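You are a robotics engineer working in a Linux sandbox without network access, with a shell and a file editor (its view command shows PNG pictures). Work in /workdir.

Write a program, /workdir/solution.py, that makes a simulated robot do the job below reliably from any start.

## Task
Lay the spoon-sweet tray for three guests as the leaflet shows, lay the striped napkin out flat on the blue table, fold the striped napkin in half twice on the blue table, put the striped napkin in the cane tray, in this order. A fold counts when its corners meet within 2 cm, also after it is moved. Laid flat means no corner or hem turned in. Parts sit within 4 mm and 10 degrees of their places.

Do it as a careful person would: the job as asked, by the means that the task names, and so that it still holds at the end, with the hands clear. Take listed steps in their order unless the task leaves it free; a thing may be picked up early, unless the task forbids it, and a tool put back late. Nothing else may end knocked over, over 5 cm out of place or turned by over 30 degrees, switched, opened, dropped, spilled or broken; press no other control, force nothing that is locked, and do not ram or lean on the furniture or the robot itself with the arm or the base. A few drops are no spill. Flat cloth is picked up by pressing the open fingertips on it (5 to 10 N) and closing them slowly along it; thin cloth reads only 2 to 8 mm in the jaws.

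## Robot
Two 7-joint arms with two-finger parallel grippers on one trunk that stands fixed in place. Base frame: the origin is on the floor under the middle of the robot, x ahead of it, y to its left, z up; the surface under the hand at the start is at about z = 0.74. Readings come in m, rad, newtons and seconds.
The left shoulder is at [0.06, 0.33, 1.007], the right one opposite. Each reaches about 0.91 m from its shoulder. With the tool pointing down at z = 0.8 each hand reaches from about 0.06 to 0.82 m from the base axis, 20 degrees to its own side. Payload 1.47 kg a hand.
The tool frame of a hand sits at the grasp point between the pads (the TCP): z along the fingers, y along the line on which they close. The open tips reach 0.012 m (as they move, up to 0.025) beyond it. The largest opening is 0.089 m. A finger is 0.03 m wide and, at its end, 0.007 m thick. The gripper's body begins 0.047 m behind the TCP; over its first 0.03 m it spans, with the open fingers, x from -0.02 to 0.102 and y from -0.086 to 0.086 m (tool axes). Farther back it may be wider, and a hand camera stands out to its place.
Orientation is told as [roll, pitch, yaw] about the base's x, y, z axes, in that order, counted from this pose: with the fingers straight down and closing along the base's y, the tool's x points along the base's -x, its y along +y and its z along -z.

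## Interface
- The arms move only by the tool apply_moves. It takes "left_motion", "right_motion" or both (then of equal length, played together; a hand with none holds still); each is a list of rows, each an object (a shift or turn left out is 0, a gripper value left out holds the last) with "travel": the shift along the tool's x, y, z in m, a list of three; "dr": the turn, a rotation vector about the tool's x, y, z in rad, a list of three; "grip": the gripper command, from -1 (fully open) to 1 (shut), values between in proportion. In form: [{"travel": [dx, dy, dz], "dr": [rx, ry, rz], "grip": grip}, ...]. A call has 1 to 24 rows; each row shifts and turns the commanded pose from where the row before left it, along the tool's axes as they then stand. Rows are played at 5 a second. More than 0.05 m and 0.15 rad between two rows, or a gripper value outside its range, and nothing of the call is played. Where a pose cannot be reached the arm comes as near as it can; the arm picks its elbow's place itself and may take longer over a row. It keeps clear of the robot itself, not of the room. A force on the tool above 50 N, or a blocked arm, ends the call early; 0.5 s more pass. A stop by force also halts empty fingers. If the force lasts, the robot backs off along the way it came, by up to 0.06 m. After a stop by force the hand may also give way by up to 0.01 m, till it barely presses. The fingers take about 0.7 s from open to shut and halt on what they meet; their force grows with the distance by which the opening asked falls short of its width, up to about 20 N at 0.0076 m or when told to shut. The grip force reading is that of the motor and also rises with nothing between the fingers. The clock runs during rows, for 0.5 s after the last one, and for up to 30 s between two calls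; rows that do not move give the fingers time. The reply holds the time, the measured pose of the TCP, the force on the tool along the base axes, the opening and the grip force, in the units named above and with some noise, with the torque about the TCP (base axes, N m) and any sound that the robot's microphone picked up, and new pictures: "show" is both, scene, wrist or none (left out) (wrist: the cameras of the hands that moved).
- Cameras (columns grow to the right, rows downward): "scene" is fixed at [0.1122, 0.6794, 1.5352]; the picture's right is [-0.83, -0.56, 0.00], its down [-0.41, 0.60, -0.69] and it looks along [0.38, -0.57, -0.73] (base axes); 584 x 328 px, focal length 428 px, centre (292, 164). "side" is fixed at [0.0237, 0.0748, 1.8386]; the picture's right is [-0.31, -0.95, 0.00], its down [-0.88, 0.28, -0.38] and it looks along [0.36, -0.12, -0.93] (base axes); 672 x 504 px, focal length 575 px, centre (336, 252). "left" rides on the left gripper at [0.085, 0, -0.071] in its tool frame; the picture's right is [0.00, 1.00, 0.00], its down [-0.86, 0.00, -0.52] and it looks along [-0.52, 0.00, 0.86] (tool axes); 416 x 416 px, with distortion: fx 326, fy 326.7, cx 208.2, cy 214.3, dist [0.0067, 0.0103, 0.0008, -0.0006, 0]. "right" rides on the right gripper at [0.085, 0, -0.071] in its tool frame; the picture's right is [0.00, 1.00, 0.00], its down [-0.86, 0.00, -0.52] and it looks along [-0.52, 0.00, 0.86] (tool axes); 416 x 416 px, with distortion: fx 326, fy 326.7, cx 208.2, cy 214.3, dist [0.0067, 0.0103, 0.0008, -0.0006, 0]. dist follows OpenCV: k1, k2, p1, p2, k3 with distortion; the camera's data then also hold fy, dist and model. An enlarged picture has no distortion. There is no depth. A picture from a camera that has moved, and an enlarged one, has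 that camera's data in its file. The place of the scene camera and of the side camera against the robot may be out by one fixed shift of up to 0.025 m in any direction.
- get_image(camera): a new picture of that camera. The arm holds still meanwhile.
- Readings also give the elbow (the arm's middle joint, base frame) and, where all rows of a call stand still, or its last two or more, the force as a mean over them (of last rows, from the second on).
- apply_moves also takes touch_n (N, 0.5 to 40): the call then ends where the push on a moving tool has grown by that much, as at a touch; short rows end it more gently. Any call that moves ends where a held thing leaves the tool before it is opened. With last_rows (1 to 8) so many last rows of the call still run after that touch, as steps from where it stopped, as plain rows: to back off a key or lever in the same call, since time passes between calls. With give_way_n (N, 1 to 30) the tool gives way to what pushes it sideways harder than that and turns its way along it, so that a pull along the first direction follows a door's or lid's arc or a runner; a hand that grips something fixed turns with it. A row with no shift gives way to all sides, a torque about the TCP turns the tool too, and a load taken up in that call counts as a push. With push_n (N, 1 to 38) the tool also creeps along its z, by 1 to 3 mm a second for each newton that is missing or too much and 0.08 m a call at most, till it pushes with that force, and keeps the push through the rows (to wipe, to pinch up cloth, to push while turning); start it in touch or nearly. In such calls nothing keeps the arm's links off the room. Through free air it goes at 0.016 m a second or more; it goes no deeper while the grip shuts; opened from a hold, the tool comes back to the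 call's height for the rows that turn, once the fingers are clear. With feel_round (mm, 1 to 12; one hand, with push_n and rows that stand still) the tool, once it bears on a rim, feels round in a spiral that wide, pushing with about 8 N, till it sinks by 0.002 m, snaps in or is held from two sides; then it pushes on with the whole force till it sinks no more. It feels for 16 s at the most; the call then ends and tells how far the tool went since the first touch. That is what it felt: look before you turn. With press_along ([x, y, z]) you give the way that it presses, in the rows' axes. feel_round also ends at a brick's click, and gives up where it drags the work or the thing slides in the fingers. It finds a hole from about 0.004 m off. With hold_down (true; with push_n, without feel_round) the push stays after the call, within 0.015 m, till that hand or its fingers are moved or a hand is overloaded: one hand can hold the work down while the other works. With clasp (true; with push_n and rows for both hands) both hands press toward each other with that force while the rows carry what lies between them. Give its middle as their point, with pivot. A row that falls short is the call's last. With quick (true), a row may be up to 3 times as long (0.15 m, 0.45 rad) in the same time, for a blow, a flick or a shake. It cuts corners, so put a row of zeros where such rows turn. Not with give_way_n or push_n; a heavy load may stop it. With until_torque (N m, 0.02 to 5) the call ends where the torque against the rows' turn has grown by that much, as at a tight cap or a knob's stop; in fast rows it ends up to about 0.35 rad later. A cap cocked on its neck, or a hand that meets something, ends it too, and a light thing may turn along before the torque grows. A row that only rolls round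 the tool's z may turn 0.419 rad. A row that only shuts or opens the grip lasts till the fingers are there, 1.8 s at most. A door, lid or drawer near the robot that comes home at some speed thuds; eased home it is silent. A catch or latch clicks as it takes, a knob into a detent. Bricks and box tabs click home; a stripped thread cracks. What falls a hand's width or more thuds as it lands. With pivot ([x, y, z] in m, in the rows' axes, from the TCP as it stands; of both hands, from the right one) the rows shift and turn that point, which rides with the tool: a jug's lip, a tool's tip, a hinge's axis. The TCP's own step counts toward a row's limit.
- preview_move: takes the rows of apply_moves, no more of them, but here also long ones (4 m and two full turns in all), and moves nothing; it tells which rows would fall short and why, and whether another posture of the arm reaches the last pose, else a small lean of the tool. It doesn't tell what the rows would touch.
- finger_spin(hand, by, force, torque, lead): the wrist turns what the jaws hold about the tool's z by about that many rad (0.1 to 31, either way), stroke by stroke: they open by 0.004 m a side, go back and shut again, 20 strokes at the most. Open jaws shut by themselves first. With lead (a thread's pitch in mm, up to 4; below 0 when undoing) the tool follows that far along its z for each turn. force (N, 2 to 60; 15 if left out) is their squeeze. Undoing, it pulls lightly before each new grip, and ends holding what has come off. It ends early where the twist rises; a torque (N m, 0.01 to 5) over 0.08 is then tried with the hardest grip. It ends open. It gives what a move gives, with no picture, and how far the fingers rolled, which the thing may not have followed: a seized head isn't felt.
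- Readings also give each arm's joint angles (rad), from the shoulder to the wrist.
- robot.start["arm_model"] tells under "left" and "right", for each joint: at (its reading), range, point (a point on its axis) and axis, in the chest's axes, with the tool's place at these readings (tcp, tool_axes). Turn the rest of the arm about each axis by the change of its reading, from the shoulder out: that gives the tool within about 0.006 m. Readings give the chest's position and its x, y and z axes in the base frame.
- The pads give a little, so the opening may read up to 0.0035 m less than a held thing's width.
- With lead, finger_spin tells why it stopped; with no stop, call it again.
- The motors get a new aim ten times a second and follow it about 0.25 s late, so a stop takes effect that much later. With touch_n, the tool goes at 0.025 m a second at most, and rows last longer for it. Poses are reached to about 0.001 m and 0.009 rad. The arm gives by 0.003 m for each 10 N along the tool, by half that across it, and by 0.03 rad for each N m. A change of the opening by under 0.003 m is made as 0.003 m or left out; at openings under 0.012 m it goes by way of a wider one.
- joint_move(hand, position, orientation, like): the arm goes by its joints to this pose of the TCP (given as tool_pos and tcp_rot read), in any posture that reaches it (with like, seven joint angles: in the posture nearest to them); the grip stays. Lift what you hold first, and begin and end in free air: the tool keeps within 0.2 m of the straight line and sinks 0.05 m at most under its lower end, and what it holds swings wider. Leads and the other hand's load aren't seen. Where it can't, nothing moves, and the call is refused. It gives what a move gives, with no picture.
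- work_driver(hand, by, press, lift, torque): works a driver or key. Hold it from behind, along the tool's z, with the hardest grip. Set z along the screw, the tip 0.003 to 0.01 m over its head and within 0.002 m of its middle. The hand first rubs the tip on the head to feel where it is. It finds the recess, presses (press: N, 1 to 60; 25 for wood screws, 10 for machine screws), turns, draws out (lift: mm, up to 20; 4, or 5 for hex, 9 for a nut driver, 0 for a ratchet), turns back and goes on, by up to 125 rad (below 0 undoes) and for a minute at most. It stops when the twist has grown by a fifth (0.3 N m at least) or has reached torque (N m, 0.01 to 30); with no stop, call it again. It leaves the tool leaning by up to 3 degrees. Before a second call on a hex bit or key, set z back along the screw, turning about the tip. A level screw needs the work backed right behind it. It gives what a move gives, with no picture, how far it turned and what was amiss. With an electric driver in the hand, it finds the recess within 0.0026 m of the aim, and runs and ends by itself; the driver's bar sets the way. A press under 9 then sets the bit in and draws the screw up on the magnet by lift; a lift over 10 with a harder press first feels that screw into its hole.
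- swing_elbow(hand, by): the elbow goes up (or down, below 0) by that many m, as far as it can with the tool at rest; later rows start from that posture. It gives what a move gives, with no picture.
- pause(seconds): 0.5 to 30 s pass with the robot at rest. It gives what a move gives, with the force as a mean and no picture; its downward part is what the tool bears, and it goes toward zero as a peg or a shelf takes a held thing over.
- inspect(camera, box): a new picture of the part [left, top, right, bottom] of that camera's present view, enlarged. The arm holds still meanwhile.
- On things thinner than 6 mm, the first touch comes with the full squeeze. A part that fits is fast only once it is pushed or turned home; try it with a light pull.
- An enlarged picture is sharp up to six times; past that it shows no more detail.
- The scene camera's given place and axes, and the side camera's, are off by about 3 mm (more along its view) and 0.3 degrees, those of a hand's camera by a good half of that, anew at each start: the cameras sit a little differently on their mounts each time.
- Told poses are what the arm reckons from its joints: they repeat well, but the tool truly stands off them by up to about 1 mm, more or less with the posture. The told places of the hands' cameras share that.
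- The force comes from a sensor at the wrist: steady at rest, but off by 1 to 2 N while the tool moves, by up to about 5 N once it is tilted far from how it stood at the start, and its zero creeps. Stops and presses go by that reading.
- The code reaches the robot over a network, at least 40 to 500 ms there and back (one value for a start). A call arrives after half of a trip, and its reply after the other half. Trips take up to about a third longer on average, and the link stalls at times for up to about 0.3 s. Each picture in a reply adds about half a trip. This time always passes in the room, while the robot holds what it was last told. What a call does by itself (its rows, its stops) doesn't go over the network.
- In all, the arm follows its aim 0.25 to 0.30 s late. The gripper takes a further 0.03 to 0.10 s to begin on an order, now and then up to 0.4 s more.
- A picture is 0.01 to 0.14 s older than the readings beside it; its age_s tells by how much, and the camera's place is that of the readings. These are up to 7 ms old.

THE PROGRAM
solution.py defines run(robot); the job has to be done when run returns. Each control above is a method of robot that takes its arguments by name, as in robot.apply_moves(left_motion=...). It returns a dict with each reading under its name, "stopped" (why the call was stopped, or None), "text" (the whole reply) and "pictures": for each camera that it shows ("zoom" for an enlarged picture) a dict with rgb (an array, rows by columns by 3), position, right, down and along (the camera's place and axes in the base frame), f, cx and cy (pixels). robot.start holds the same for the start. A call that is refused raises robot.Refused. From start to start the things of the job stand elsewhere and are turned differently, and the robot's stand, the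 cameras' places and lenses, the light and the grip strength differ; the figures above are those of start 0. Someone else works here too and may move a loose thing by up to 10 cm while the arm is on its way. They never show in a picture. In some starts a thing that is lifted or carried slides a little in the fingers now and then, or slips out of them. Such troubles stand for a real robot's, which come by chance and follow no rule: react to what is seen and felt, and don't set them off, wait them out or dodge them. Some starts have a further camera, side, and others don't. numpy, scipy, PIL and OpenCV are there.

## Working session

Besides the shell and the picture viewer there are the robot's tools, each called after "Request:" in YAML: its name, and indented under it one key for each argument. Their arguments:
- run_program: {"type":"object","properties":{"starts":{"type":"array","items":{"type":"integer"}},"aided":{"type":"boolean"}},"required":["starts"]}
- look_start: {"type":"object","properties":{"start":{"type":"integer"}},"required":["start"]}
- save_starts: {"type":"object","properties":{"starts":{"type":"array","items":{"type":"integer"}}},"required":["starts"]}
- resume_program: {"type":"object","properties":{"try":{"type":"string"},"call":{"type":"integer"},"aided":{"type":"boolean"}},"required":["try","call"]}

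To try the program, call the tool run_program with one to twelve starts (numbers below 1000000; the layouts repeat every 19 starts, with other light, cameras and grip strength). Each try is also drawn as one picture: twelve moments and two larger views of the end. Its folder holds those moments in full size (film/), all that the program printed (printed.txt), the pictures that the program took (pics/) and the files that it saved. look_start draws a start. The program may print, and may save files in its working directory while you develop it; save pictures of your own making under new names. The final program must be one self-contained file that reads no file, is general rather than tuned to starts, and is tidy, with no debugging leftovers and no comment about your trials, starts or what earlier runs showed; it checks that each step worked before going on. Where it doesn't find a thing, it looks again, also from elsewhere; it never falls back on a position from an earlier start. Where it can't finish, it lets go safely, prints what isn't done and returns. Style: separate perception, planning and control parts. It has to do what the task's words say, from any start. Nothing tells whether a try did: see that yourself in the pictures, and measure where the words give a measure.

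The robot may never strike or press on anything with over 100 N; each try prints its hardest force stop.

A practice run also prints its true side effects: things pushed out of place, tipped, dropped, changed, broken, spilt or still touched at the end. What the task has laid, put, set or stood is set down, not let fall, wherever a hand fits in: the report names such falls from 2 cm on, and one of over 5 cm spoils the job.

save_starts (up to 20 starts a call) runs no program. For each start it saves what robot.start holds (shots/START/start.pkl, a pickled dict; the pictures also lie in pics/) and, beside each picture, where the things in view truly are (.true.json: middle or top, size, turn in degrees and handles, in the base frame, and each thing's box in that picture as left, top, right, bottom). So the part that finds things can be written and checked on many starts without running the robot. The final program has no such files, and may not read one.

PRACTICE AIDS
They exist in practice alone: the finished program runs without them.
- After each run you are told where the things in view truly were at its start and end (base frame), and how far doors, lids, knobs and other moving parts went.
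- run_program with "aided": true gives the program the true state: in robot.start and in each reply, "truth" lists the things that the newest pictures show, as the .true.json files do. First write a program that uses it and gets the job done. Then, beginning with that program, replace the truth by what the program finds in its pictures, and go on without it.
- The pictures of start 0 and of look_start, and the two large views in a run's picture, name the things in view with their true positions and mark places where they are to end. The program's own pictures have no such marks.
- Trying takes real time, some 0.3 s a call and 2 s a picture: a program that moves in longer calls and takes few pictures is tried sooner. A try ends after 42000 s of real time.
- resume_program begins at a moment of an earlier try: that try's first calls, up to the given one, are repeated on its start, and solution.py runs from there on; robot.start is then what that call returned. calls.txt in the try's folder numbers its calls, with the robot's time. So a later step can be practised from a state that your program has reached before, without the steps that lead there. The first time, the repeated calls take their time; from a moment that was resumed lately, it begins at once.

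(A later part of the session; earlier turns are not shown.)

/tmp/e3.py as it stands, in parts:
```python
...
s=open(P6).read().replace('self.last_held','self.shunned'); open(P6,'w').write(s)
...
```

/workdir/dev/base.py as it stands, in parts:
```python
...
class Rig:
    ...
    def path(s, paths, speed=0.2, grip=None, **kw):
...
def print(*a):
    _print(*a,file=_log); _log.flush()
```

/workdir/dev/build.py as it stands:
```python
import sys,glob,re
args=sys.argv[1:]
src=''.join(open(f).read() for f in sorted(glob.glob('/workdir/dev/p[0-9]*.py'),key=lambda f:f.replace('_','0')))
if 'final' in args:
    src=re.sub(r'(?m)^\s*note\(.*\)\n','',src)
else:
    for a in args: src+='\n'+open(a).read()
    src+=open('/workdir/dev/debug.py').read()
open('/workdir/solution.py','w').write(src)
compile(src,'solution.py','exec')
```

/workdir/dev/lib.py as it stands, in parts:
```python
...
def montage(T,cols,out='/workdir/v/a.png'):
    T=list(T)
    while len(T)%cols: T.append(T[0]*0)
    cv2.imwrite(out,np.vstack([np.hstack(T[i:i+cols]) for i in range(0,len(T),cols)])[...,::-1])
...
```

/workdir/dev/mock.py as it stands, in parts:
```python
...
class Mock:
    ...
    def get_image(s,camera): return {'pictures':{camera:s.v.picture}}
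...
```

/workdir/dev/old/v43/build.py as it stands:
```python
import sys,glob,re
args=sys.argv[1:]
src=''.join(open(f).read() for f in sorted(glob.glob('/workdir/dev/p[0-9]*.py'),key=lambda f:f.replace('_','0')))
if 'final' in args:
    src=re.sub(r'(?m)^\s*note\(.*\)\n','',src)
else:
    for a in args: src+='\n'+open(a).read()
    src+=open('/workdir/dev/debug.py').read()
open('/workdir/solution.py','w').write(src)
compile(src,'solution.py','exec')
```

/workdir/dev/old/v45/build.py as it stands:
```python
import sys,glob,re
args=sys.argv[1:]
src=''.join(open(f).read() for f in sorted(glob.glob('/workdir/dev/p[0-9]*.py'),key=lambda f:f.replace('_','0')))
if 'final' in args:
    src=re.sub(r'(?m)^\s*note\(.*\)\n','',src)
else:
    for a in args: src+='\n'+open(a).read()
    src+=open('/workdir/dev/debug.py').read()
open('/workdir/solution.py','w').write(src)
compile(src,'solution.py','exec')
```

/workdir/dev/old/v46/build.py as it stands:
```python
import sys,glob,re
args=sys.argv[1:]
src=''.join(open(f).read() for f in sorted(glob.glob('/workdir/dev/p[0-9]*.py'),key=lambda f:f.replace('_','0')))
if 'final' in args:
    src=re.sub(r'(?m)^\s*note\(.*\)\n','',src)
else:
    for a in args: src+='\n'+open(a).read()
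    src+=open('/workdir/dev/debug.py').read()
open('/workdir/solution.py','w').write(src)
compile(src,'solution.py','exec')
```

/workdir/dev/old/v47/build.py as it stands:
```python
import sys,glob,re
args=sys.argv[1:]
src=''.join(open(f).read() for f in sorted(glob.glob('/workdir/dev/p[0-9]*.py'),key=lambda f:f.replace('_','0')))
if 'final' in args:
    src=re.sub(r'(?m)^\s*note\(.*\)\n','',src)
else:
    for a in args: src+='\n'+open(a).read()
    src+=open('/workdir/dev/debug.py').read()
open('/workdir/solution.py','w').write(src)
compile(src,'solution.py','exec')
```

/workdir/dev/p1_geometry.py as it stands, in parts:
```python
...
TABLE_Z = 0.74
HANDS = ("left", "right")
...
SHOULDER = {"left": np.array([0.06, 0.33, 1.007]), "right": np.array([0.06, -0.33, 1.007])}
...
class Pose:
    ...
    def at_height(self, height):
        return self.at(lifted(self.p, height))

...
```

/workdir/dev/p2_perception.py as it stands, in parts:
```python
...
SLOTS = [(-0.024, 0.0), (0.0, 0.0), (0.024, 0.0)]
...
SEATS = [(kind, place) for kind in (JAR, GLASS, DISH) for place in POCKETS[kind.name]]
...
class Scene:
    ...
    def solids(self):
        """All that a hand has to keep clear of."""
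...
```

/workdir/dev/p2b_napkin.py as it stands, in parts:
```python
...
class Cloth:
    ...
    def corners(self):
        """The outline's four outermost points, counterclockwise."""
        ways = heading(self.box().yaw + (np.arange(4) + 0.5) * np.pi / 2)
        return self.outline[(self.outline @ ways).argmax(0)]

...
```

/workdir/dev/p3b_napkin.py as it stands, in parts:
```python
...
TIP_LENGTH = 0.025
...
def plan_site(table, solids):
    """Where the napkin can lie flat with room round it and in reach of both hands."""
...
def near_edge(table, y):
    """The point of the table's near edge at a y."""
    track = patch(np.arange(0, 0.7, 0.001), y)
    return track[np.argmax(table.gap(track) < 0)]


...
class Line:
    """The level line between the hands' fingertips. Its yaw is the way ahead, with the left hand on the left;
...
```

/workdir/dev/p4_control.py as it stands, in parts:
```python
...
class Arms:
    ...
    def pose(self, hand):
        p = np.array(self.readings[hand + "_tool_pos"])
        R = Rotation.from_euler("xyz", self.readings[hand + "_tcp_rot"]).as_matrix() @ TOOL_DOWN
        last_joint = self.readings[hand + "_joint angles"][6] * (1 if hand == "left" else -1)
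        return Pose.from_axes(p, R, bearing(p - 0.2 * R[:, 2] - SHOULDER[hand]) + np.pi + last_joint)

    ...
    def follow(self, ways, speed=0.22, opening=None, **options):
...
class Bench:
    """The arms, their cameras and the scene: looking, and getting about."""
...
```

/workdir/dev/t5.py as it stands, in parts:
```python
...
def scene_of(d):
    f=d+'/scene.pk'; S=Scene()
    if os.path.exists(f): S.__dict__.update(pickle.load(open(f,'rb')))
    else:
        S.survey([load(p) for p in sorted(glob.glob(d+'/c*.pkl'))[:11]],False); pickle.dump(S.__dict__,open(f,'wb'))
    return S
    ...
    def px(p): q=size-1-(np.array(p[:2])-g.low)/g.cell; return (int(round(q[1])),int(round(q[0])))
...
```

```bash
cd /workdir/dev; cat t96.py; python3 t96.py '072*' | cut -c1-200; python3 t96.py '06[67]*' | cut -c1-200; for s in 321 328; do grep -A22 -m1 '^FOLD' /workdir/runs/072_start$s/log.txt | cut -c1-230 | grep -v 'touch_down\|come_over'; done
```

```text
# fold 1: for each true corner: before (distance outside the seen frame along both axes, z, bluntness), after (along, across, z); far = lower layer
from lib import *
from t5 import scene_of
import re,pickle
P=lambda s:[float(x) for x in re.findall(r'-?\d+\.\d+',s)]
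out=[]
for d in sorted(sum((glob.glob('/workdir/runs/'+a) for a in sys.argv[1:]),[])):
    L=open(d+'/log.txt').read().split('\n'); on=False; S=None
    for i,l in enumerate(L):
        if l.startswith('SNAP view'):
            n=int(l.split()[2])
            if on:
                on=False
                if S is None: S=scene_of(d); S.loose=[]; S.seated=[]; S.forks_in_block=[]; S.basket=None
                V=[load(f'{d}/c{k:03d}.pkl') for k in (last,n)]; T=[[t for t in v.truth if t['name']=='striped napkin'][0] for v in V]
                c0,c1=[Cloth([v],Grid.around(t['centre'][:2],0.26,0.001),S) for v,t in zip(V,T)]; C0,C1=[np.array(t['own_corners']) for t in T]
                R0=(C0[:,:2]-f[:2])@turn2(f[2]); order=np.lexsort((R0[:,0]<0,R0[:,1]<0))
                R1=(C1[:,:2]-c1.box().xy)@turn2(f[7]+wrap(c1.box().yaw-f[7],np.pi/2)); R1=np.c_[np.abs(R1[:,1])-.135,-R1[:,0]-.065,C1[:,2]-.74]*1000
                F=c0.frame(); gap=[1000*min(dist(c[:2],q) for q in F) for c in C0]; dep=[-1000*c0.grid.read(c0.inside,min(F,key=lambda q:dist(c[:2],q))) for c in C0]
                e=[1000*dist(C1[order[k]],C1[order[k+1]]) for k in (0,2)]
                out.append((max(e),'%s %s %4d %4d'%(d[-12:-9]+'_'+d[-3:],'edge' if has_drop(S.table) else 'slot',last,n)+' '+'|'.join('g%2.0f d%1.0f z%2.0f>%3.0f%4.0f%3.0f'%(gap[k],max(dep[k],0),1000*(C0[k,2]-.74),*R1[k]) for k in order)+' e%2.0f %2.0f d%.0f'%(*e,1000*c1.flaw().depth)))
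            last=n
        if l.startswith('FOLD'):
            f=P(l); on=f[3]>0.2 and not any(x.startswith('SETBACK') for x in L[i:i+14])
print('left lower | left upper | right lower | right upper')
for e,s in sorted(out): print(s)
left lower | left upper | right lower | right upper
072_322 edge  521  541 g 0 d3 z 1>  3   4  1|g 1 d4 z 1> -0  -0  3|g 2 d2 z 6>  3   1  1|g 1 d3 z 2>  3   0  3 e 5  2 d4
072_324 edge  457  480 g 3 d5 z 1> -5  -3  2|g 4 d1 z 1>  1  -4  1|g 4 d4 z 1>  7  -3  1|g 3 d6 z 3>  1  -3  5 e 6  7 d4
072_312 edge  397  418 g 6 d4 z 9>  4  -1  1|g 2 d2 z 1>  2  -0  8|g 8 d6 z 5> -4   1  1|g 3 d2 z 1>  4   2  1 e 7  8 d5
072_316 edge  388  414 g 3 d0 z 1>  2   6  1|g 3 d1 z 1>  7   5  1|g 4 d3 z 1>  1   1  1|g 5 d1 z 6> -1   1  9 e 5  8 d4
072_334 slot  493  515 g 4 d3 z 1>  8   2  1|g 7 d1 z 1>  5   1  2|g 5 d1 z 4> -1  -2  1|g 5 d2 z 6> -4   2  8 e 3  9 d4
072_311 edge  601  690 g11 d3 z15>  3   3  1|g 6 d4 z 2> -1   1  7|g 7 d4 z 1> -6   2 10|g 4 d3 z 1>  6   3  9 e 7 12 d6
072_312 edge  544  566 g 5 d4 z 1>  4   4  4|g 7 d4 z 9> -8  -3 11|g 1 d3 z 1>  2   4  1|g 4 d0 z 8>  4   0 11 e16 11 d2
072_326 edge  576  600 g 6 d3 z 2>  4   2  2|g 7 d1 z 2> -6   4  5|g12 d5 z 3>-11  -9  4|g 2 d4 z 4>  8   1  3 e11 22 d4
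072_321 slot  408  433 g 4 d3 z 1>  7  -1  1|g 3 d3 z 1> -0  -0  2|g 2 d3 z 1>-16 -15  2|g 3 d3 z 1>  2   2  1 e 7 25 d6
072_328 slot  476  501 g 4 d2 z 1>  0   4  1|g 6 d4 z 8>  1  -2 10|g 2 d4 z 1>  2 -24 11|g 1 d1 z 1> -7  -0  1 e11 28 d10
left lower | left upper | right lower | right upper
067_305 edge  953  971 g 4 d0 z 4>  9   2  1|g 5 d4 z 1>  7   1  3|g 8 d2 z 6> -6   2  1|g 7 d4 z 1> -1   1  3 e 3  5 d3
067_306 edge  521  540 g 2 d3 z 7> -0   1  3|g 2 d4 z 1>  6  -0  3|g 4 d0 z 7>  3   2  1|g 2 d0 z 3>  1  -1  7 e 6  7 d4
067_304 edge  736  756 g 4 d2 z 1>  2  -2  5|g 5 d1 z 6>  1   3  6|g 6 d6 z 1> -2  -2  3|g 0 d2 z 1>  5  -1  3 e 5  7 d5
067_310 edge  427  447 g 5 d0 z10>  6   3  1|g 9 d6 z 2>  0   1  5|g 7 d4 z 3> -3   1  1|g 1 d1 z 1>  3   1  1 e 7  6 d5
066_297 edge  596  615 g 8 d5 z10>  2   0  1|g 2 d3 z 1>  2   1  8|g 3 d1 z11> -3   2  1|g 2 d2 z 2>  4  -0  3 e 7  8 d4
067_308 edge  429  447 g 6 d0 z 4>  7  -3  1|g 4 d4 z 4>  4  -5  8|g 1 d1 z 6> -4  -4  1|g 6 d2 z 1>  1  -4  1 e 8  5 d4
066_301 edge  472  492 g 7 d3 z11> -4   1  1|g 1 d5 z 1>  4   1  2|g 6 d2 z10>  4   1  1|g 3 d0 z 3>  1   3  8 e 8  8 d5
066_300 edge  434  451 g 3 d1 z 1>  3   4  1|g 2 d1 z 3>  5   2  3|g 2 d2 z 1>  6   3  1|g 1 d0 z 7>  2   1  8 e 3  8 d3
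067_307 edge  945  962 g 1 d4 z 1>  5   3  2|g 4 d2 z 3>  6   2 10|g 5 d4 z 1>  1   4  1|g 4 d3 z 1> -4   2  2 e 8  5 d4
067_304 edge  857  876 g 4 d4 z 1>  5   1  3|g 3 d4 z 1> -2  -2  4|g 2 d0 z 3>  0  -3  1|g 2 d1 z 5>  5   0  7 e 8  8 d4
067_314 slot  789  810 g 4 d1 z 6> -3  -0  1|g 5 d5 z 1>  3   1  1|g 4 d2 z 6>  2   3  1|g 4 d4 z 1> -0   1  9 e 6  8 d4
067_318 slot  519  540 g 8 d6 z14> -4  -1  1|g 2 d4 z 1>  4   3  1|g 4 d1 z 4>  4   2  1|g 4 d5 z 1>  3   2  4 e 9  3 d6
066_302 slot  818  839 g 7 d4 z 1>  3  -3  1|g 4 d3 z 6> -0   2  8|g 8 d3 z 8> -4  -0  1|g 2 d0 z 1>  1   4  4 e 9  7 d4
067_303 edge  703  720 g 4 d5 z 1>  4  -0  1|g 4 d5 z 1>  0  -6  3|g 5 d5 z 7> -4  -3  1|g 1 d2 z 2>  5  -2  2 e 7  9 d6
066_309 slot  503  525 g 2 d4 z 1>  7  -7  1|g 2 d2 z 1>  0  -1  3|g 1 d1 z 1> -5  -0  1|g 2 d0 z 5> -0   2  5 e 9  7 d8
066_302 slot  590  611 g 7 d4 z 1>  4  -2  2|g 6 d3 z 1> -1  -0  2|g 8 d4 z 5> -5   1  1|g 2 d2 z 3>  4   4  1 e 5  9 d6
066_296 slot  522  541 g 3 d2 z 4>  8   2  1|g 3 d1 z 6>  5   4 10|g 7 d2 z10> -5   3  1|g 4 d2 z 1> -1   3  3 e10  4 d4
066_300 edge  664  681 g 7 d4 z 1>  1  -2  3|g 2 d4 z 1>  5  -0  4|g 2 d4 z 1>  6   2  1|g 2 d0 z 5>  0   0  9 e 4 10 d6
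067_305 edge  704  724 g 2 d2 z 1>  9   2  6|g 3 d1 z 1>  3  -2  5|g 6 d1 z 2> -7   2  1|g 3 d2 z 1>  3   1  1 e 7 10 d4
066_309 slot  666  687 g 1 d3 z 2>  9   0  3|g 3 d2 z 1> -1  -2  3|g 4 d3 z 1> -6   2  2|g 6 d3 z 1> -2   0  2 e10  4 d8
066_293 edge  646  663 g 9 d1 z20>  5   2  1|g 3 d3 z 6>  1  -1 10|g12 d6 z13> -4   3  1|g 7 d4 z 1> -0   3  4 e10  5 d5
066_292 edge  395  414 g 2 d1 z 1>  4   4  1|g 2 d4 z 1> -1   0  2|g 4 d2 z 4>  4   3  1|g 2 d2 z 7>  2  -2 10 e 6 10 d3
067_306 edge  637  656 g 4 d1 z 1>  4   1  1|g 4 d1 z 4>  6  -1  5|g 8 d5 z 3>  2   1  1|g 6 d4 z 4> -5  -3  8 e 5 11 d4
066_298 slot  379  400 g 2 d3 z 1>  5   0  1|g 1 d5 z 1> -2   1  1|g 4 d2 z 4>  1   4  1|g 2 d1 z 9> -0   4 12 e 7 11 d6
067_314 slot  902  923 g 7 d6 z 1>  4  -8  1|g 2 d1 z 3>  3   3  3|g 4 d2 z 1> -6  -1  5|g 4 d2 z 6> -5  -6 15 e11 11 d7
067_304 edge  542  559 g 6 d4 z 7> -5   1  1|g 6 d6 z 1>  6   0  4|g 1 d1 z 2>  7   1  3|g 1 d4 z 1> -3   0  6 e11 10 d6
067_315 slot  848  867 g 3 d1 z 1>  5   2  1|g 4 d1 z 1>  3   3  1|g 6 d4 z 1> -1   1  1|g 7 d4 z10> -6  -4 10 e 2 11 d8
067_304 edge  413  430 g 8 d5 z 8> -8   2  1|g 4 d4 z 1>  4   1  4|g 4 d5 z 1>  6   2  5|g 5 d0 z 1>  4   1  5 e12  2 d4
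067_315 slot 1023 1042 g 1 d3 z 1>  4   1  1|g 6 d5 z10> -5   0 10|g 3 d2 z 1>  2   0  1|g 3 d3 z 1>  1   4  1 e13  4 d5
066_294 slot  679  698 g 2 d4 z 9>  0 -10  0|g 2 d2 z 2>  8   1  3|g 5 d6 z 8> -3  -3  7|g 6 d2 z10> -4  -1 13 e13  6 d3
067_308 edge  651  669 g 1 d3 z 2>  6  -0  1|g 5 d2 z 5>  1  -3 10|g13 d6 z12> -3  -0  1|g10 d1 z 9>  2  -7 11 e11 13 d3
067_313 slot  893  912 g 4 d2 z 1> -1  -0  7|g 3 d5 z 1>  5   1  9|g 8 d5 z 1> -4 -10 14|g12 d3 z10>-11   1 19 e 6 14 d5
066_292 edge  622  642 g 4 d1 z 6>  2   2  1|g 7 d5 z 8> -2  -4 14|g 4 d1 z 6>  2   2  1|g 3 d3 z 1>  2   2  2 e15  1 d5
066_297 edge  873  892 g 6 d4 z 8>  1  -1  1|g10 d6 z10> -3  -7 15|g 2 d3 z 5>  2   1  2|g 5 d4 z 1>  2  -3  2 e16  4 d6
067_318 slot  783  804 g 3 d1 z 4>  9  -2  1|g 7 d5 z10> -2  -6 12|g 8 d4 z 5> -9   1  1|g 2 d2 z 2>  3   3  3 e16 12 d5
067_303 edge  896  914 g 7 d6 z 1>  5   2  3|g 6 d4 z 8> -8  -5 11|g 2 d1 z 1> -1   3  6|g 0 d0 z 9>  0  -1 10 e17  6 d3
067_317 slot  721  743 g 4 d3 z 3>  3   2  1|g 4 d6 z 1>  3  -1  3|g 3 d2 z 2> -4 -23 25|g 7 d4 z 1> -5  -6 27 e 4 17 d3
067_317 slot  507  526 g 2 d2 z 3>  9  -4  1|g 9 d3 z13> -2  -6 15|g 6 d5 z 3> -6  -5  1|g 6 d2 z 3> -1  -0  5 e18  8 d7
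067_313 slot  654  673 g 8 d3 z14>  1  -0  1|g 6 d1 z10>  4  -4 20|g 7 d2 z 2>  3   3  1|g 8 d4 z 1> -8   4  2 e20 11 d5
067_307 edge 1190 1207 g 6 d6 z 1>  1   0  8|g 5 d3 z21> -6  -2 24|g 8 d1 z11>  1 -17  1|g12 d5 z 2> -3   3  1 e18 20 d5
067_315 slot  676  696 g 5 d1 z 7>  3   3  1|g 3 d4 z 1>  2   3  2|g 5 d1 z 8>  2   1  1|g10 d6 z 9>-11  -5 16 e 1 21 d6
FOLD Line(0.438 -0.245 y0.45 s0.259 h0.170) Line(0.472 -0.240 y0.00 s0.256 h0.008) 0.0074
  #421 t795/2222 work_jaws<pinch_up<fold L P(0.3824 -0.1312 h0.0263 y2.02 l0.00,-0.01) F[0.4,0.6,7.5] w0.0020 g28 R P(0.4966 -0.3610 h0.0256 y5.16 l0.00,-0.00) F[-0.3,-0.6,7.1] w0.0020 g28
PINCH l2.0 r2.0 0.0074 Style(opening=0.037, push=7, cover=1.0, inset=0.008, turn=0.0)
  #422 t800/2275 follow_through<trace<fold L P(0.1870 0.0772 h0.1911 y1.64 l-0.42,-0.01) F[-0.7,0.3,0.0] w0.0020 g28 R P(0.2036 -0.1806 h0.1902 y4.79 l-0.42,-0.02) F[-0.2,0.1,-0.1] w0.0020 g28
  #423 t806/2330 follow_through<trace<fold L P(0.2749 -0.1105 h0.0653 y1.56 l-0.50,0.01) F[-0.9,-0.1,0.0] w0.0020 g28 R P(0.2726 -0.3683 h0.0673 y4.71 l-0.50,0.00) F[-0.4,-0.1,0.2] w0.0020 g28
  #424 t808/2364 follow_through<trace<fold L P(0.4831 -0.1117 h0.0251 y1.57 l-0.50,0.01) F[-1.0,0.4,2.8] w0.0020 g27 R P(0.4825 -0.3680 h0.0256 y4.72 l-0.50,-0.00) F[-0.2,-0.3,0.4] w0.0020 g28
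  #425 t810/2372 set_opening<let_go_of_spine<fold L P(0.4831 -0.1119 h0.0246 y1.57 l-0.51,0.01) F[-1.1,-0.2,2.3] w0.0140 g0 R P(0.4819 -0.3683 h0.0260 y4.72 l-0.50,-0.00) F[-1.0,-0.4,1.7] w0.0135 g0
  #426 t811/2379 let_go_of_spine<fold<fold_and_stow L P(0.5023 -0.1117 h0.0911 y1.57 l-0.50,0.01) F[-0.9,0.1,0.0] w0.0140 g0 R P(0.5044 -0.3682 h0.1113 y4.72 l-0.50,-0.00) F[-0.3,-0.4,0.1] w0.0135 g0 left hand out of reach, approa
  #427 t813/2380 set_opening<let_go_of_spine<fold L P(0.5023 -0.1116 h0.0913 y1.57 l-0.50,0.01) F[-0.7,0.0,0.4] w0.0400 g0 R P(0.5047 -0.3682 h0.1115 y4.72 l-0.50,-0.00) F[-0.1,-0.1,0.2] w0.0395 g0
  #428 t814/2382 travel<park<take_turn L P(0.5004 -0.1102 h0.1114 y1.57 l-0.50,0.01) F[-0.7,-0.2,0.1] w0.0400 g0 left hand out of reach, approa..s the arm can: row 1 (row 1: the arm is stretched; short by 0.011 m and 0.0 rad)
  #429 t815/2383 travel<park<take_turn L P(0.4984 -0.0898 h0.1161 y1.57 l-0.50,0.01) F[-0.8,-0.3,0.1] w0.0400 g0
  #430 t820/2389 travel<park<take_turn L P(0.2822 0.5263 h0.3369 y3.77 l-0.06,-0.00) F[-0.1,0.0,0.3] w0.0400 g0
  #431 t822/2391 travel<park<take_turn L P(0.2494 0.6192 h0.3611 y4.10 l0.00,-0.00) F[0.1,0.5,0.3] w0.0400 g0
  #432 t826/2396 travel<view<_timed_view R P(0.4128 -0.2427 h0.3622 y3.38 l0.33,0.08) F[-0.3,-0.4,0.2] w0.0887 g0
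  #433 pic right look<view<_timed_view [[0.348,-0.379,0.741],[0.365,-0.361,0.742],[0.349,-0.1,0.741],[0.349,-0.107,0.742]] 0.5
SNAP view 433 share 0.53 box [140 284] d 6 T 0.5 [25, 261, 7, 272, 279, 255] z [1 2 1 2]
FOLD Line(0.458 -0.242 y0.56 s0.262 h0.173) Line(0.478 -0.240 y0.00 s0.259 h0.008) 0.0042
  #489 t855/2006 work_jaws<pinch_up<fold L P(0.3911 -0.1318 h0.0257 y2.13 l0.01,0.00) F[-1.2,0.1,6.5] w0.0020 g16 R P(0.5284 -0.3528 h0.0262 y5.28 l0.00,0.00) F[-0.3,-0.2,7.5] w0.0020 g29
PINCH l2.0 r2.0 0.0042 Style(opening=0.037, push=7, cover=1.0, inset=0.008, turn=0.0)
  #490 t860/2059 follow_through<trace<fold L P(0.1956 0.0734 h0.1925 y1.68 l-0.40,-0.03) F[-0.9,-0.3,0.2] w0.0020 g16 R P(0.2248 -0.1840 h0.1933 y4.82 l-0.40,-0.03) F[-0.1,-0.3,0.0] w0.0020 g28
  #491 t866/2119 follow_through<trace<fold L P(0.2535 -0.1092 h0.0689 y1.57 l-0.50,0.00) F[-1.0,0.1,0.0] w0.0020 g16 R P(0.2526 -0.3682 h0.0713 y4.71 l-0.51,-0.00) F[-0.1,-0.1,0.4] w0.0020 g28
  #492 t869/2152 follow_through<trace<fold L P(0.4899 -0.1090 h0.0250 y1.57 l-0.50,0.00) F[-0.8,-0.1,0.0] w0.0020 g16 R P(0.4890 -0.3695 h0.0266 y4.71 l-0.51,0.00) F[-0.2,0.0,0.3] w0.0020 g28
  #493 t870/2166 set_opening<let_go_of_spine<fold L P(0.4897 -0.1094 h0.0259 y1.57 l-0.50,-0.00) F[-1.0,-0.3,2.2] w0.0139 g0 R P(0.4889 -0.3695 h0.0266 y4.71 l-0.51,-0.00) F[-0.5,-0.5,2.4] w0.0139 g0
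  #494 t872/2177 let_go_of_spine<fold<fold_and_stow L P(0.5080 -0.1081 h0.0836 y1.58 l-0.50,0.00) F[-1.3,-0.4,0.0] w0.0139 g0 R P(0.5095 -0.3688 h0.0938 y4.71 l-0.51,0.00) F[-0.5,-0.2,-0.1] w0.0139 g0 left hand out of reach, appro
  #495 t873/2179 set_opening<let_go_of_spine<fold L P(0.5080 -0.1073 h0.0830 y1.57 l-0.50,0.00) F[-1.0,-0.1,-0.2] w0.0397 g0 R P(0.5095 -0.3688 h0.0935 y4.71 l-0.51,0.00) F[-0.4,-0.1,0.0] w0.0400 g0
  #496 t874/2180 travel<park<take_turn L P(0.5059 -0.1064 h0.1037 y1.57 l-0.50,0.01) F[-0.6,0.0,-0.4] w0.0397 g0 left hand out of reach, approa..s the arm can: row 1 (row 1: the arm is stretched; short by 0.012 m and 0.0 rad)
  #497 t875/2182 travel<park<take_turn L P(0.5038 -0.0854 h0.1087 y1.57 l-0.50,0.01) F[-1.0,0.0,-0.5] w0.0397 g0
  #498 t881/2189 travel<park<take_turn L P(0.2828 0.5273 h0.3354 y3.77 l-0.07,-0.00) F[-0.3,-0.2,0.2] w0.0397 g0
  #499 t883/2191 travel<park<take_turn L P(0.2494 0.6202 h0.3591 y4.10 l-0.00,-0.00) F[-0.1,-0.1,0.4] w0.0397 g0
  #500 t887/2197 travel<view<_timed_view R P(0.4183 -0.2418 h0.3617 y3.38 l0.33,0.08) F[0.2,-0.3,-0.3] w0.0887 g0
  #501 pic right look<view<_timed_view [[0.359,-0.104,0.75],[0.357,-0.368,0.741],[0.381,-0.377,0.751],[0.353,-0.105,0.741]] 0.51
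SNAP view 501 share 0.53 box [141 282] d 10 T 0.51 [264, 28, 274, 11, 274, 263] z [10  1 11  1]
```

```bash
cd /workdir/dev; cat t5.py | head -40; cat > t98.py <<'E'
from lib import *
from t5 import scene_of
T=[]
best={}
for d in sorted(glob.glob('/workdir/runs/0[67]*_start*')):
    if os.path.exists(d+'/log.txt') and len(glob.glob(d+'/c0[0-2]*.pkl'))>8: best[int(d.split('start')[1])%19]=d
for L in (5,9,10,11,13,14,17,8):
    S=scene_of(best[L]); S.loose=[]; S.seated=list(SEATS); S.forks_in_block=[]; S.forks_in_rack=list(SLOTS)
    oth=[s for s in S.solids() if s is not S.basket]; site=plan_site(S.table,oth)
    im=np.full((300,420,3),255,np.uint8); px=lambda p:np.round(np.stack([(0.6-p[...,1])*330,(0.95-p[...,0])*330],-1)).astype(np.int32)
    for t,c in [(S.table,(0,0,255)),(site,(255,0,0))]+[(s,(0,0,0)) for s in S.solids()]: cv2.polylines(im,[px(t.corners()[:12])],True,c)
    for h in HANDS: cv2.circle(im,tuple(px(SHOULDER[h]).tolist()),4,(0,150,0),-1)
    cv2.line(im,tuple(px(np.array([.162,.4])).tolist()),tuple(px(np.array([.162,-.465])).tolist()),(0,150,0)); cv2.circle(im,tuple(px(np.array([.162,0])).tolist()),3,(0,150,0),-1)
    cv2.putText(im,'L%d'%L,(4,14),0,.5,(0,0,0)); T.append(im); print(L,best[L][-12:],site.xy,round(site.yaw,2),near_edge(S.table,0),near_edge(S.table,-.3),S.block.xy,S.tray.xy)
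montage(T,4); pickle.dump(best,open('best.pk','wb'))
E
OMP_NUM_THREADS=1 python3 t98.py
```

```text
# offline: Cloth on SNAP pictures: t5.py cols size run:names
import sys,re,time; sys.path.insert(0,'/workdir/dev')
from lib import *
def scene_of(d):
    f=d+'/scene.pk'; S=Scene()
    if os.path.exists(f): S.__dict__.update(pickle.load(open(f,'rb')))
    else:
        S.survey([load(p) for p in sorted(glob.glob(d+'/c*.pkl'))[:11]],False); pickle.dump(S.__dict__,open(f,'wb'))
    return S
def draw(v,c,truth,label,size,marks=()):
    g=Grid.around(c.centre if c.found else c.grid.xy.mean((0,1)),0.19,0.19*2/size)
    o=cv2.remap(v.picture['rgb'],v.project(lifted(g.xy,0.001)).astype(np.float32),None,cv2.INTER_LINEAR)[size-1::-1,size-1::-1].copy()
    def px(p): q=size-1-(np.array(p[:2])-g.low)/g.cell; return (int(round(q[1])),int(round(q[0])))
    if c.found:
        for t in c.tips(): cv2.line(o,px(t.xy),px(t.xy+0.012*t.outward),(255,255,255),1); cv2.putText(o,'%.1f %.2f'%(t.turn,t.likeness),px(t.xy+0.02*t.outward+[0,0.03]),0,0.36,(255,255,255),1)
        label+=' s%.2f%s'%(c.share,'' if c.whole else ' CUT')
    if truth:
        for i,p in enumerate(truth['own_corners']): cv2.circle(o,px(p),3,(255,255,0),1); cv2.putText(o,'%d'%i,px(np.add(p[:2],[-0.012,0])),0,0.36,(255,255,0),1)
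        label+=' T%.2f'%truth['lies_open']
    for P in marks: cv2.polylines(o,[np.array([px(p) for p in P])],False,(0,255,0),1)
    cv2.putText(o,label,(3,13),0,0.4,(255,255,255),1)
    return o
if __name__=='__main__':
    cols,size=int(sys.argv[1]),int(sys.argv[2]); T=[]
    for a in sys.argv[3:]:
        pat,names=a.split(':')
        for d in sorted(glob.glob(f'/workdir/runs/{pat}'),key=lambda s:int(s.split('start')[-1])):
            S=scene_of(d); S.basket=None if 0 else S.basket
            for nm,n in [l.split()[1:3] for l in open(d+'/log.txt') if l.startswith('SNAP') and re.fullmatch(names,l.split()[1])]:
                v=load(f'{d}/c{int(n):03d}.pkl'); t=[t for t in v.truth if t['name']=='striped napkin'][0]
                k=[t for t in v.truth if t['name']=='cane tray']
                if k: S.basket.xy=np.array((k[0].get('top') or k[0]['centre'])[:2])
                t0=time.time(); c=Cloth([v],Grid.around(t['centre'][:2],0.28,0.001),S); T.append(draw(v,c,t,d.split('start')[-1]+' '+nm,size)); t1=time.time()-t0
    print(t1); montage(T,cols)
5 072_start328 [ 0.448 -0.24 ] 0.5 [0.176 0.   ] [ 0.176 -0.3  ] [0.2336 0.0722] [0.4983 0.1601]
9 072_start332 [ 0.428 -0.272] 0.55 [0.181 0.   ] [ 0.181 -0.3  ] [0.336  0.0062] [0.4765 0.1093]
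10 067_start314 [ 0.448 -0.24 ] 0.5 [0.181 0.   ] [ 0.181 -0.3  ] [0.3356 0.1359] [0.4909 0.1709]
11 072_start334 [ 0.416 -0.292] 0.5 [0.181 0.   ] [ 0.181 -0.3  ] [ 0.2791 -0.0424] [0.4843 0.0706]
13 067_start317 [ 0.404 -0.308] 0.5 [0.176 0.   ] [ 0.176 -0.3  ] [ 0.2454 -0.088 ] [0.4586 0.0534]
14 072_start337 [ 0.488 -0.108] 0.25 [0.176 0.   ] [ 0.176 -0.3  ] [0.2365 0.1473] [0.4883 0.2195]
17 072_start321 [ 0.444 -0.248] 0.5 [0.181 0.   ] [ 0.18 -0.3 ] [0.2555 0.0364] [0.5095 0.1567]
8 072_start312 [ 0.488 -0.1  ] -0.0 [0.332 0.   ] [ 0.332 -0.3  ] [0.3871 0.236 ] [0.6507 0.2083]
```

View /workdir/v/a.png

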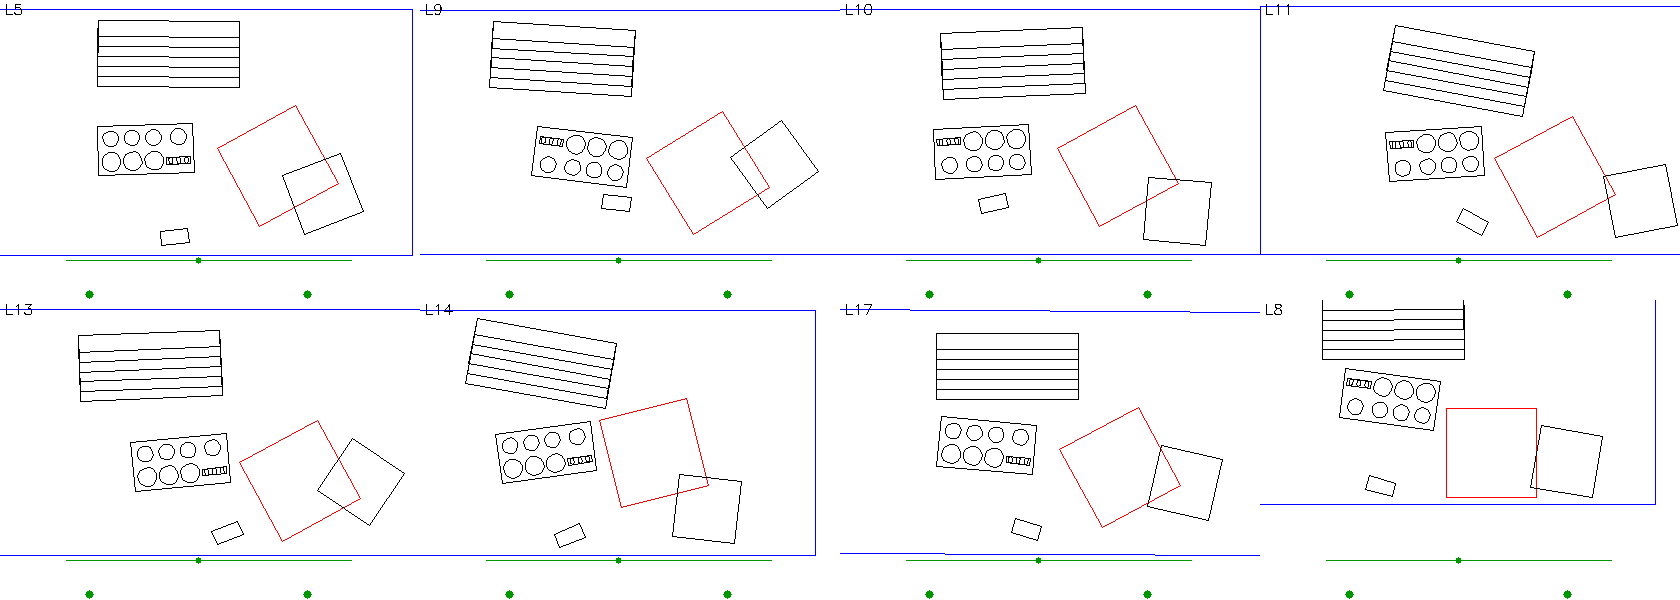

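```bash
cd /workdir/dev; cat t92.py; cat xp.py | head -50; OMP_NUM_THREADS=1 python3 t92.py 5 330 0.095 '072_start321:455' '072_start326:621' '072_start322:561' '072_start312:439,587' '072_start328:522' '072_start311:711' '072_start316:435' '072_start324:512' '072_start334:537'
```

```text
# rectified crops round the napkin: t92.py cols size half RUN:n,n ... (centre = napkin centre, or the mean of corners if E small and half<0.06)
from lib import *
cols,size,H=int(sys.argv[1]),int(sys.argv[2]),float(sys.argv[3]); T=[]
for a in sys.argv[4:]:
    d,ns=a.split(':'); d=glob.glob('/workdir/runs/'+d)[0]
    for n in map(int,ns.split(',')):
        v=load(f'{d}/c{n:03d}.pkl'); t=[t for t in v.truth or [] if t['name']=='striped napkin'][0]; C=np.array(t['own_corners'])
        c=np.array(t['centre'][:2]) if H>0.06 else C[np.argsort(C[:,:2]@heading(0.9))[:2],:2].mean(0)
        S,U=np.meshgrid(np.linspace(H,-H,size),np.linspace(H,-H,size)); P=np.stack([c[0]+U,c[1]+S],-1)
        im=cv2.remap(v.picture['rgb'],v.project(lifted(P,0.003)).astype(np.float32),None,cv2.INTER_CUBIC)
        px=lambda p:(int((H-(p[1]-c[1]))/2/H*size),int((H-(p[0]-c[0]))/2/H*size))
        for k,p in enumerate(C): cv2.circle(im,px(p),1,(0,0,255),-1)
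        cv2.putText(im,'%s #%d'%(d[-3:],n),(3,12),0,0.4,(255,255,0),1); T.append(im)
montage(T,cols)
def zoom(F, tag, m, half=45):
    r = F.arms.robot
    for cam in ('scene', 'side'):
        try:
            p = CAMS.get(cam) or CAMS.setdefault(cam, r.get_image(camera=cam)['pictures'][cam])
            d = m - np.array(p['position']); u = p['cx'] + p['f'] * (d @ p['right']) / (d @ p['along']); v = p['cy'] + p['f'] * (d @ p['down']) / (d @ p['along'])
            h = 0.17 * p['f'] / (d @ p['along']); H, W = p['rgb'].shape[:2]
            r.inspect(camera=cam, box=[int(max(u - h, 0)), int(max(v - h, 0)), int(min(u + h, W)), int(min(v + h, H))]); note('SNAP zoom' + tag, r.n)
        except Exception as e: note(str(e)[:60])
        break
CAMS = {}
def tell(F, tag):
    r = F.arms.robot; r.get_image(camera='right'); t = [t for t in r.truth or [] if t['name'] == 'striped napkin']
    if not t: return note('SNAP', tag, r.n, 'unseen')
    C = np.array(t[0]['own_corners']); e = scooping_place(F.scene.table); D = (C[:, :2] - e) @ turn2(SCOOP_YAW)
    note('SNAP', tag, r.n, '|'.join('%4.0f %4.0f %3.0f' % (*(1000 * d), 1000 * (c[2] - TABLE_Z)) for d, c in zip(D, C)), 'E%.0f' % (1000 * max(dist(u, v) for u in C for v in C)), 'w%.1f' % (1000 * F.arms.opening('right')))
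def run(robot):
    robot.tag = 'cloth'
    B = restore(robot, NAME); F = NapkinFolder(B); S = B.scene; A = B.arms
    others = [s for s in S.solids() if s is not S.basket]
    F.site = plan_site(S.table, others); F.pivot = plan_pivot(F.site, others); note('TRAY DONE')
    goal = S.basket.xy + plan_shift(S.basket, F.site, F.pivot, S.table, others)
    if STAGE < 1: F.slide_basket(goal)
    else: S.basket.xy = goal
    if STAGE > 1: S.napkin = scooping_place(S.table) + (0.11, 0.03)
    cloth = F.view(); F.spines = [bearing(cloth.centre - corners(robot)[:, :2].mean(0))]
    F.fold_across(cloth); cloth = F.view(); tell(F, 'end')
    F.stow(cloth); tell(F, 'stowed')
_sc = NapkinFolder.scoop
def _scoop(self, handle):
    tell(self, 'out'); g = _sc(self, handle); return g
NapkinFolder.scoop = _scoop
```

View /workdir/v/a.png

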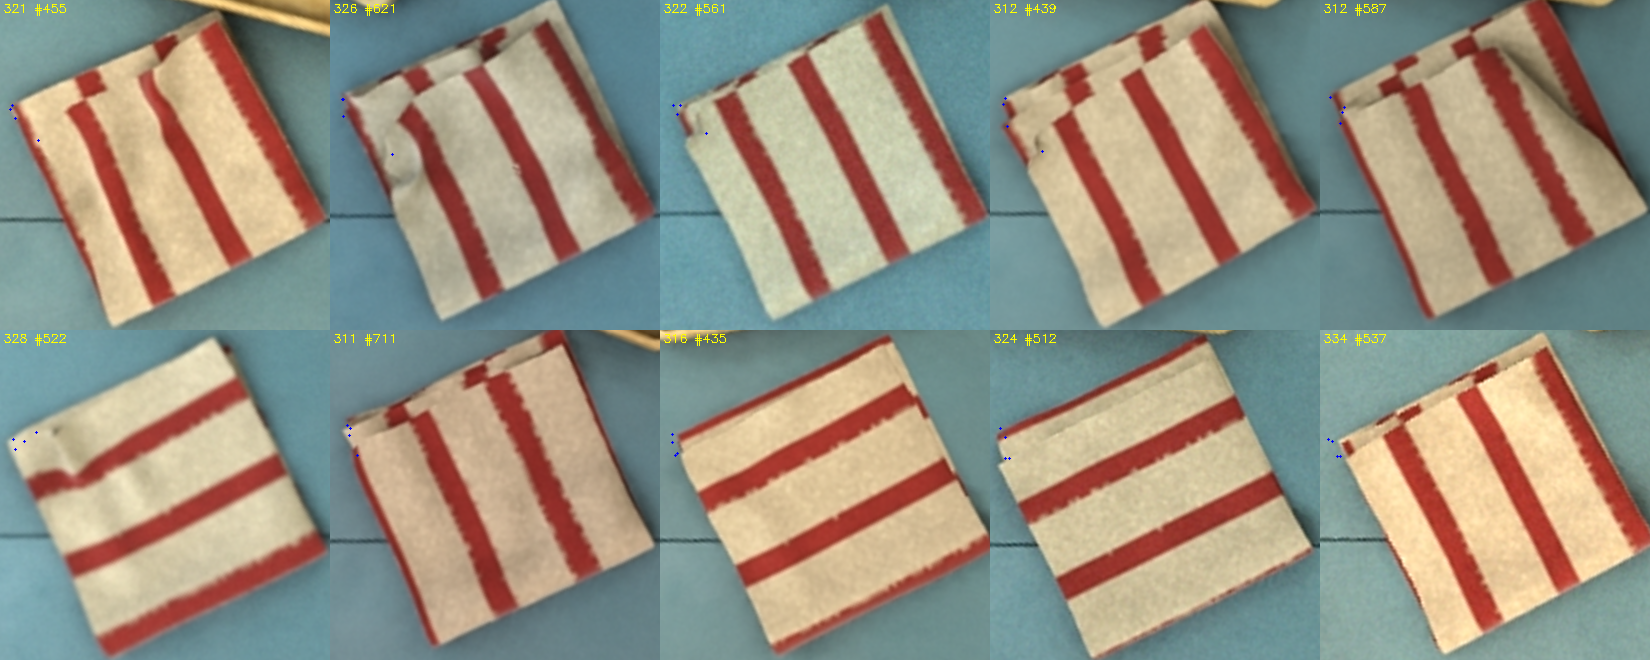

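```bash
cd /workdir; ls runs/072_start321/film | head -20
```

```text
00_0s.png
01_37s.png
02_102s.png
03_145s.png
04_206s.png
05_293s.png
06_412s.png
07_553s.png
08_757s.png
09_850s.png
10_1001s.png
11_1144s.png
```

View /workdir/start0/pics/000_scene.png

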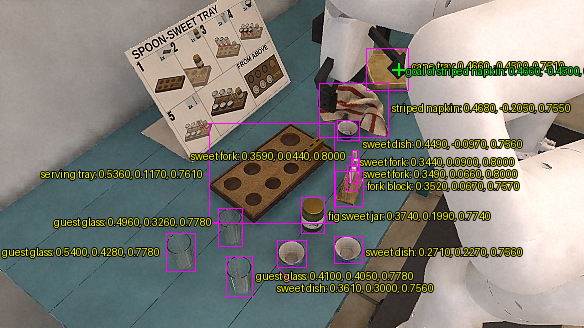

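```bash
cd /workdir/dev; mkdir -p old/v48; cp p*.py xv.py old/v48/; cat > xw.py <<'E'
def run(robot):
    B = Bench(robot); A = B.arms
    A.follow({hand: [A.pose(hand).at_height(0.33)] for hand in HANDS}, opening=0.002)
    turns = {'left': np.pi / 2, 'right': 3 * np.pi / 2}
    def go(line, speed=0.2): return A.follow({h: [line.pose(h, turns[h])] for h in HANDS}, speed)
    for lean in (0.5, 0.8):
        for y in (-0.1, -0.17, -0.24, -0.29):
            go(Line(np.array([0.34, y]), 0.0, 0.256, 0.17, -0.3)); 
            out = []
            for x, h in ((0.2, 0.15), (0.135, 0.142), (0.15, 0.109), (0.17, 0.087)):
                o = go(Line(np.array([x, y]), 0.0, 0.256, h, -lean), 0.1)
                out.append('%s %s' % (o, ' '.join('%s(%.0f %.0f %.0f l%.2f)' % (k[0], *(1000 * (A.pose(k).p + TIP_LENGTH * A.pose(k).R[:, 2] - (0, 0, TABLE_Z))), A.pose(k).lean[0]) for k in HANDS)))
                if o != 'done': out.append(robot.last['text'].split('\n')[-1][-90:] if 0 else [l[-80:] for l in robot.last['text'].split('\n') if 'reach' in l][:1])
                if x == 0.135 and y == -0.24:
                    for c in ('side', 'scene', 'left'):
                        try: robot.get_image(camera=c)
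                        except Exception: pass
            print(lean, y, *out, sep='\n   ')
E
python3 build.py xw.py
```

```text
(no output)
```

Request:
run_program:
  starts: [328]
  aided: true

```text
start 328: the program ran to its end; ended at 63 s after 47 calls; force stops 0; side effects: none; picture: runs/073_start328/film.png
truly, at the start (base frame, m): serving tray middle [0.5, 0.162, 0.761], turned -88.0 degrees; guest glass middle [0.548, 0.363, 0.778], turned 13.0 degrees; sweet dish middle [0.247, 0.571, 0.756], turned -149.0 degrees; sweet fork middle [0.229, 0.097, 0.8], turned -84.0 degrees; guest glass middle [0.446, 0.391, 0.778], turned -71.0 degrees; sweet dish middle [0.266, 0.238, 0.756], turned 27.0 degrees; sweet fork middle [0.232, 0.073, 0.8], turned -84.0 degrees; guest glass middle [0.665, 0.523, 0.778], turned -148.0 degrees; sweet dish middle [0.356, 0.393, 0.756], turned -42.0 degrees; sweet fork middle [0.239, 0.05, 0.8], turned -84.0 degrees; fig sweet jar middle [0.368, 0.093, 0.774], turned 10.0 degrees; striped napkin middle [0.443, -0.072, 0.755], its own corners [[0.349, -0.006, 0.741], [0.369, -0.031, 0.741], [0.537, -0.113, 0.741], [0.535, -0.006, 0.741]], 31% lying open; blue table top [0.555, 0.05, 0.74], turned 90.0 degrees; fork block middle [0.234, 0.074, 0.757], turned -84.0 degrees; cane tray middle [0.367, -0.377, 0.751], turned -69.0 degrees; leaflet middle [0.787, 0.086, 0.873], turned -90.0 degrees
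truly, at the end (base frame, m): serving tray middle [0.5, 0.162, 0.761], turned -88.0 degrees; guest glass middle [0.548, 0.363, 0.778], turned 13.0 degrees; sweet dish middle [0.247, 0.571, 0.756], turned -149.0 degrees; sweet fork middle [0.229, 0.097, 0.8], turned -84.0 degrees; guest glass middle [0.446, 0.391, 0.778], turned -71.0 degrees; sweet dish middle [0.266, 0.238, 0.756], turned 27.0 degrees; sweet fork middle [0.232, 0.073, 0.8], turned -84.0 degrees; guest glass middle [0.665, 0.523, 0.778], turned -148.0 degrees; sweet dish middle [0.356, 0.393, 0.756], turned -42.0 degrees; sweet fork middle [0.239, 0.05, 0.8], turned -84.0 degrees; fig sweet jar middle [0.368, 0.093, 0.774], turned 10.0 degrees; striped napkin middle [0.443, -0.072, 0.755], its own corners [[0.349, -0.006, 0.741], [0.369, -0.031, 0.741], [0.537, -0.113, 0.741], [0.535, -0.006, 0.741]], 31% lying open; blue table top [0.555, 0.05, 0.74], turned 90.0 degrees; cane tray top [0.367, -0.377, 0.745], turned 111.0 degrees; cane tray middle [0.367, -0.377, 0.751], turned -69.0 degrees; fork block middle [0.234, 0.074, 0.757], turned -84.0 degrees
0.5
   -0.1
   done l(200 29 151 l-0.50) r(200 -227 150 l-0.50)
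   done l(134 28 141 l-0.50) r(135 -228 142 l-0.50)
   done l(151 29 110 l-0.50) r(150 -228 109 l-0.50)
   done l(169 28 87 l-0.50) r(170 -228 87 l-0.50)
0.5
   -0.17
   done l(200 -42 149 l-0.50) r(200 -298 150 l-0.50)
   done l(136 -42 143 l-0.50) r(135 -298 141 l-0.50)
   done l(149 -42 109 l-0.51) r(150 -298 109 l-0.50)
   done l(170 -42 87 l-0.50) r(170 -298 87 l-0.50)
0.5
   -0.24
   done l(200 -112 151 l-0.50) r(200 -368 149 l-0.50)
   done l(136 -112 141 l-0.50) r(135 -368 142 l-0.50)
   done l(150 -112 109 l-0.50) r(149 -368 109 l-0.50)
   done l(170 -112 87 l-0.50) r(171 -368 87 l-0.49)
0.5
   -0.29
   done l(199 -162 150 l-0.50) r(199 -418 149 l-0.49)
   done l(135 -162 142 l-0.50) r(136 -418 141 l-0.50)
   done l(150 -162 108 l-0.50) r(150 -418 110 l-0.51)
   done l(170 -163 87 l-0.50) r(170 -418 87 l-0.50)
0.8
   -0.1
   done l(201 28 150 l-0.80) r(199 -229 150 l-0.80)
   done l(135 29 141 l-0.80) r(135 -228 142 l-0.80)
   done l(150 28 109 l-0.80) r(151 -228 108 l-0.80)
   done l(170 27 88 l-0.80) r(170 -228 87 l-0.80)
0.8
   -0.17
   done l(200 -42 150 l-0.80) r(199 -298 151 l-0.80)
   done l(135 -41 142 l-0.80) r(135 -299 141 l-0.80)
   done l(150 -43 109 l-0.80) r(151 -298 110 l-0.80)
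   done l(170 -42 87 l-0.81) r(170 -298 87 l-0.80)
0.8
   -0.24
   done l(200 -112 151 l-0.80) r(199 -368 150 l-0.80)
   done l(135 -112 141 l-0.80) r(136 -368 142 l-0.80)
   done l(149 -112 108 l-0.80) r(149 -369 109 l-0.81)
   done l(171 -112 87 l-0.80) r(171 -368 88 l-0.80)
0.8
   -0.29
   done l(200 -162 150 l-0.80) r(199 -418 149 l-0.79)
   done l(135 -163 142 l-0.80) r(136 -418 142 l-0.80)
   done l(150 -161 109 l-0.80) r(149 -418 109 l-0.80)
   done l(170 -162 87 l-0.80) r(171 -418 87 l-0.80)
```

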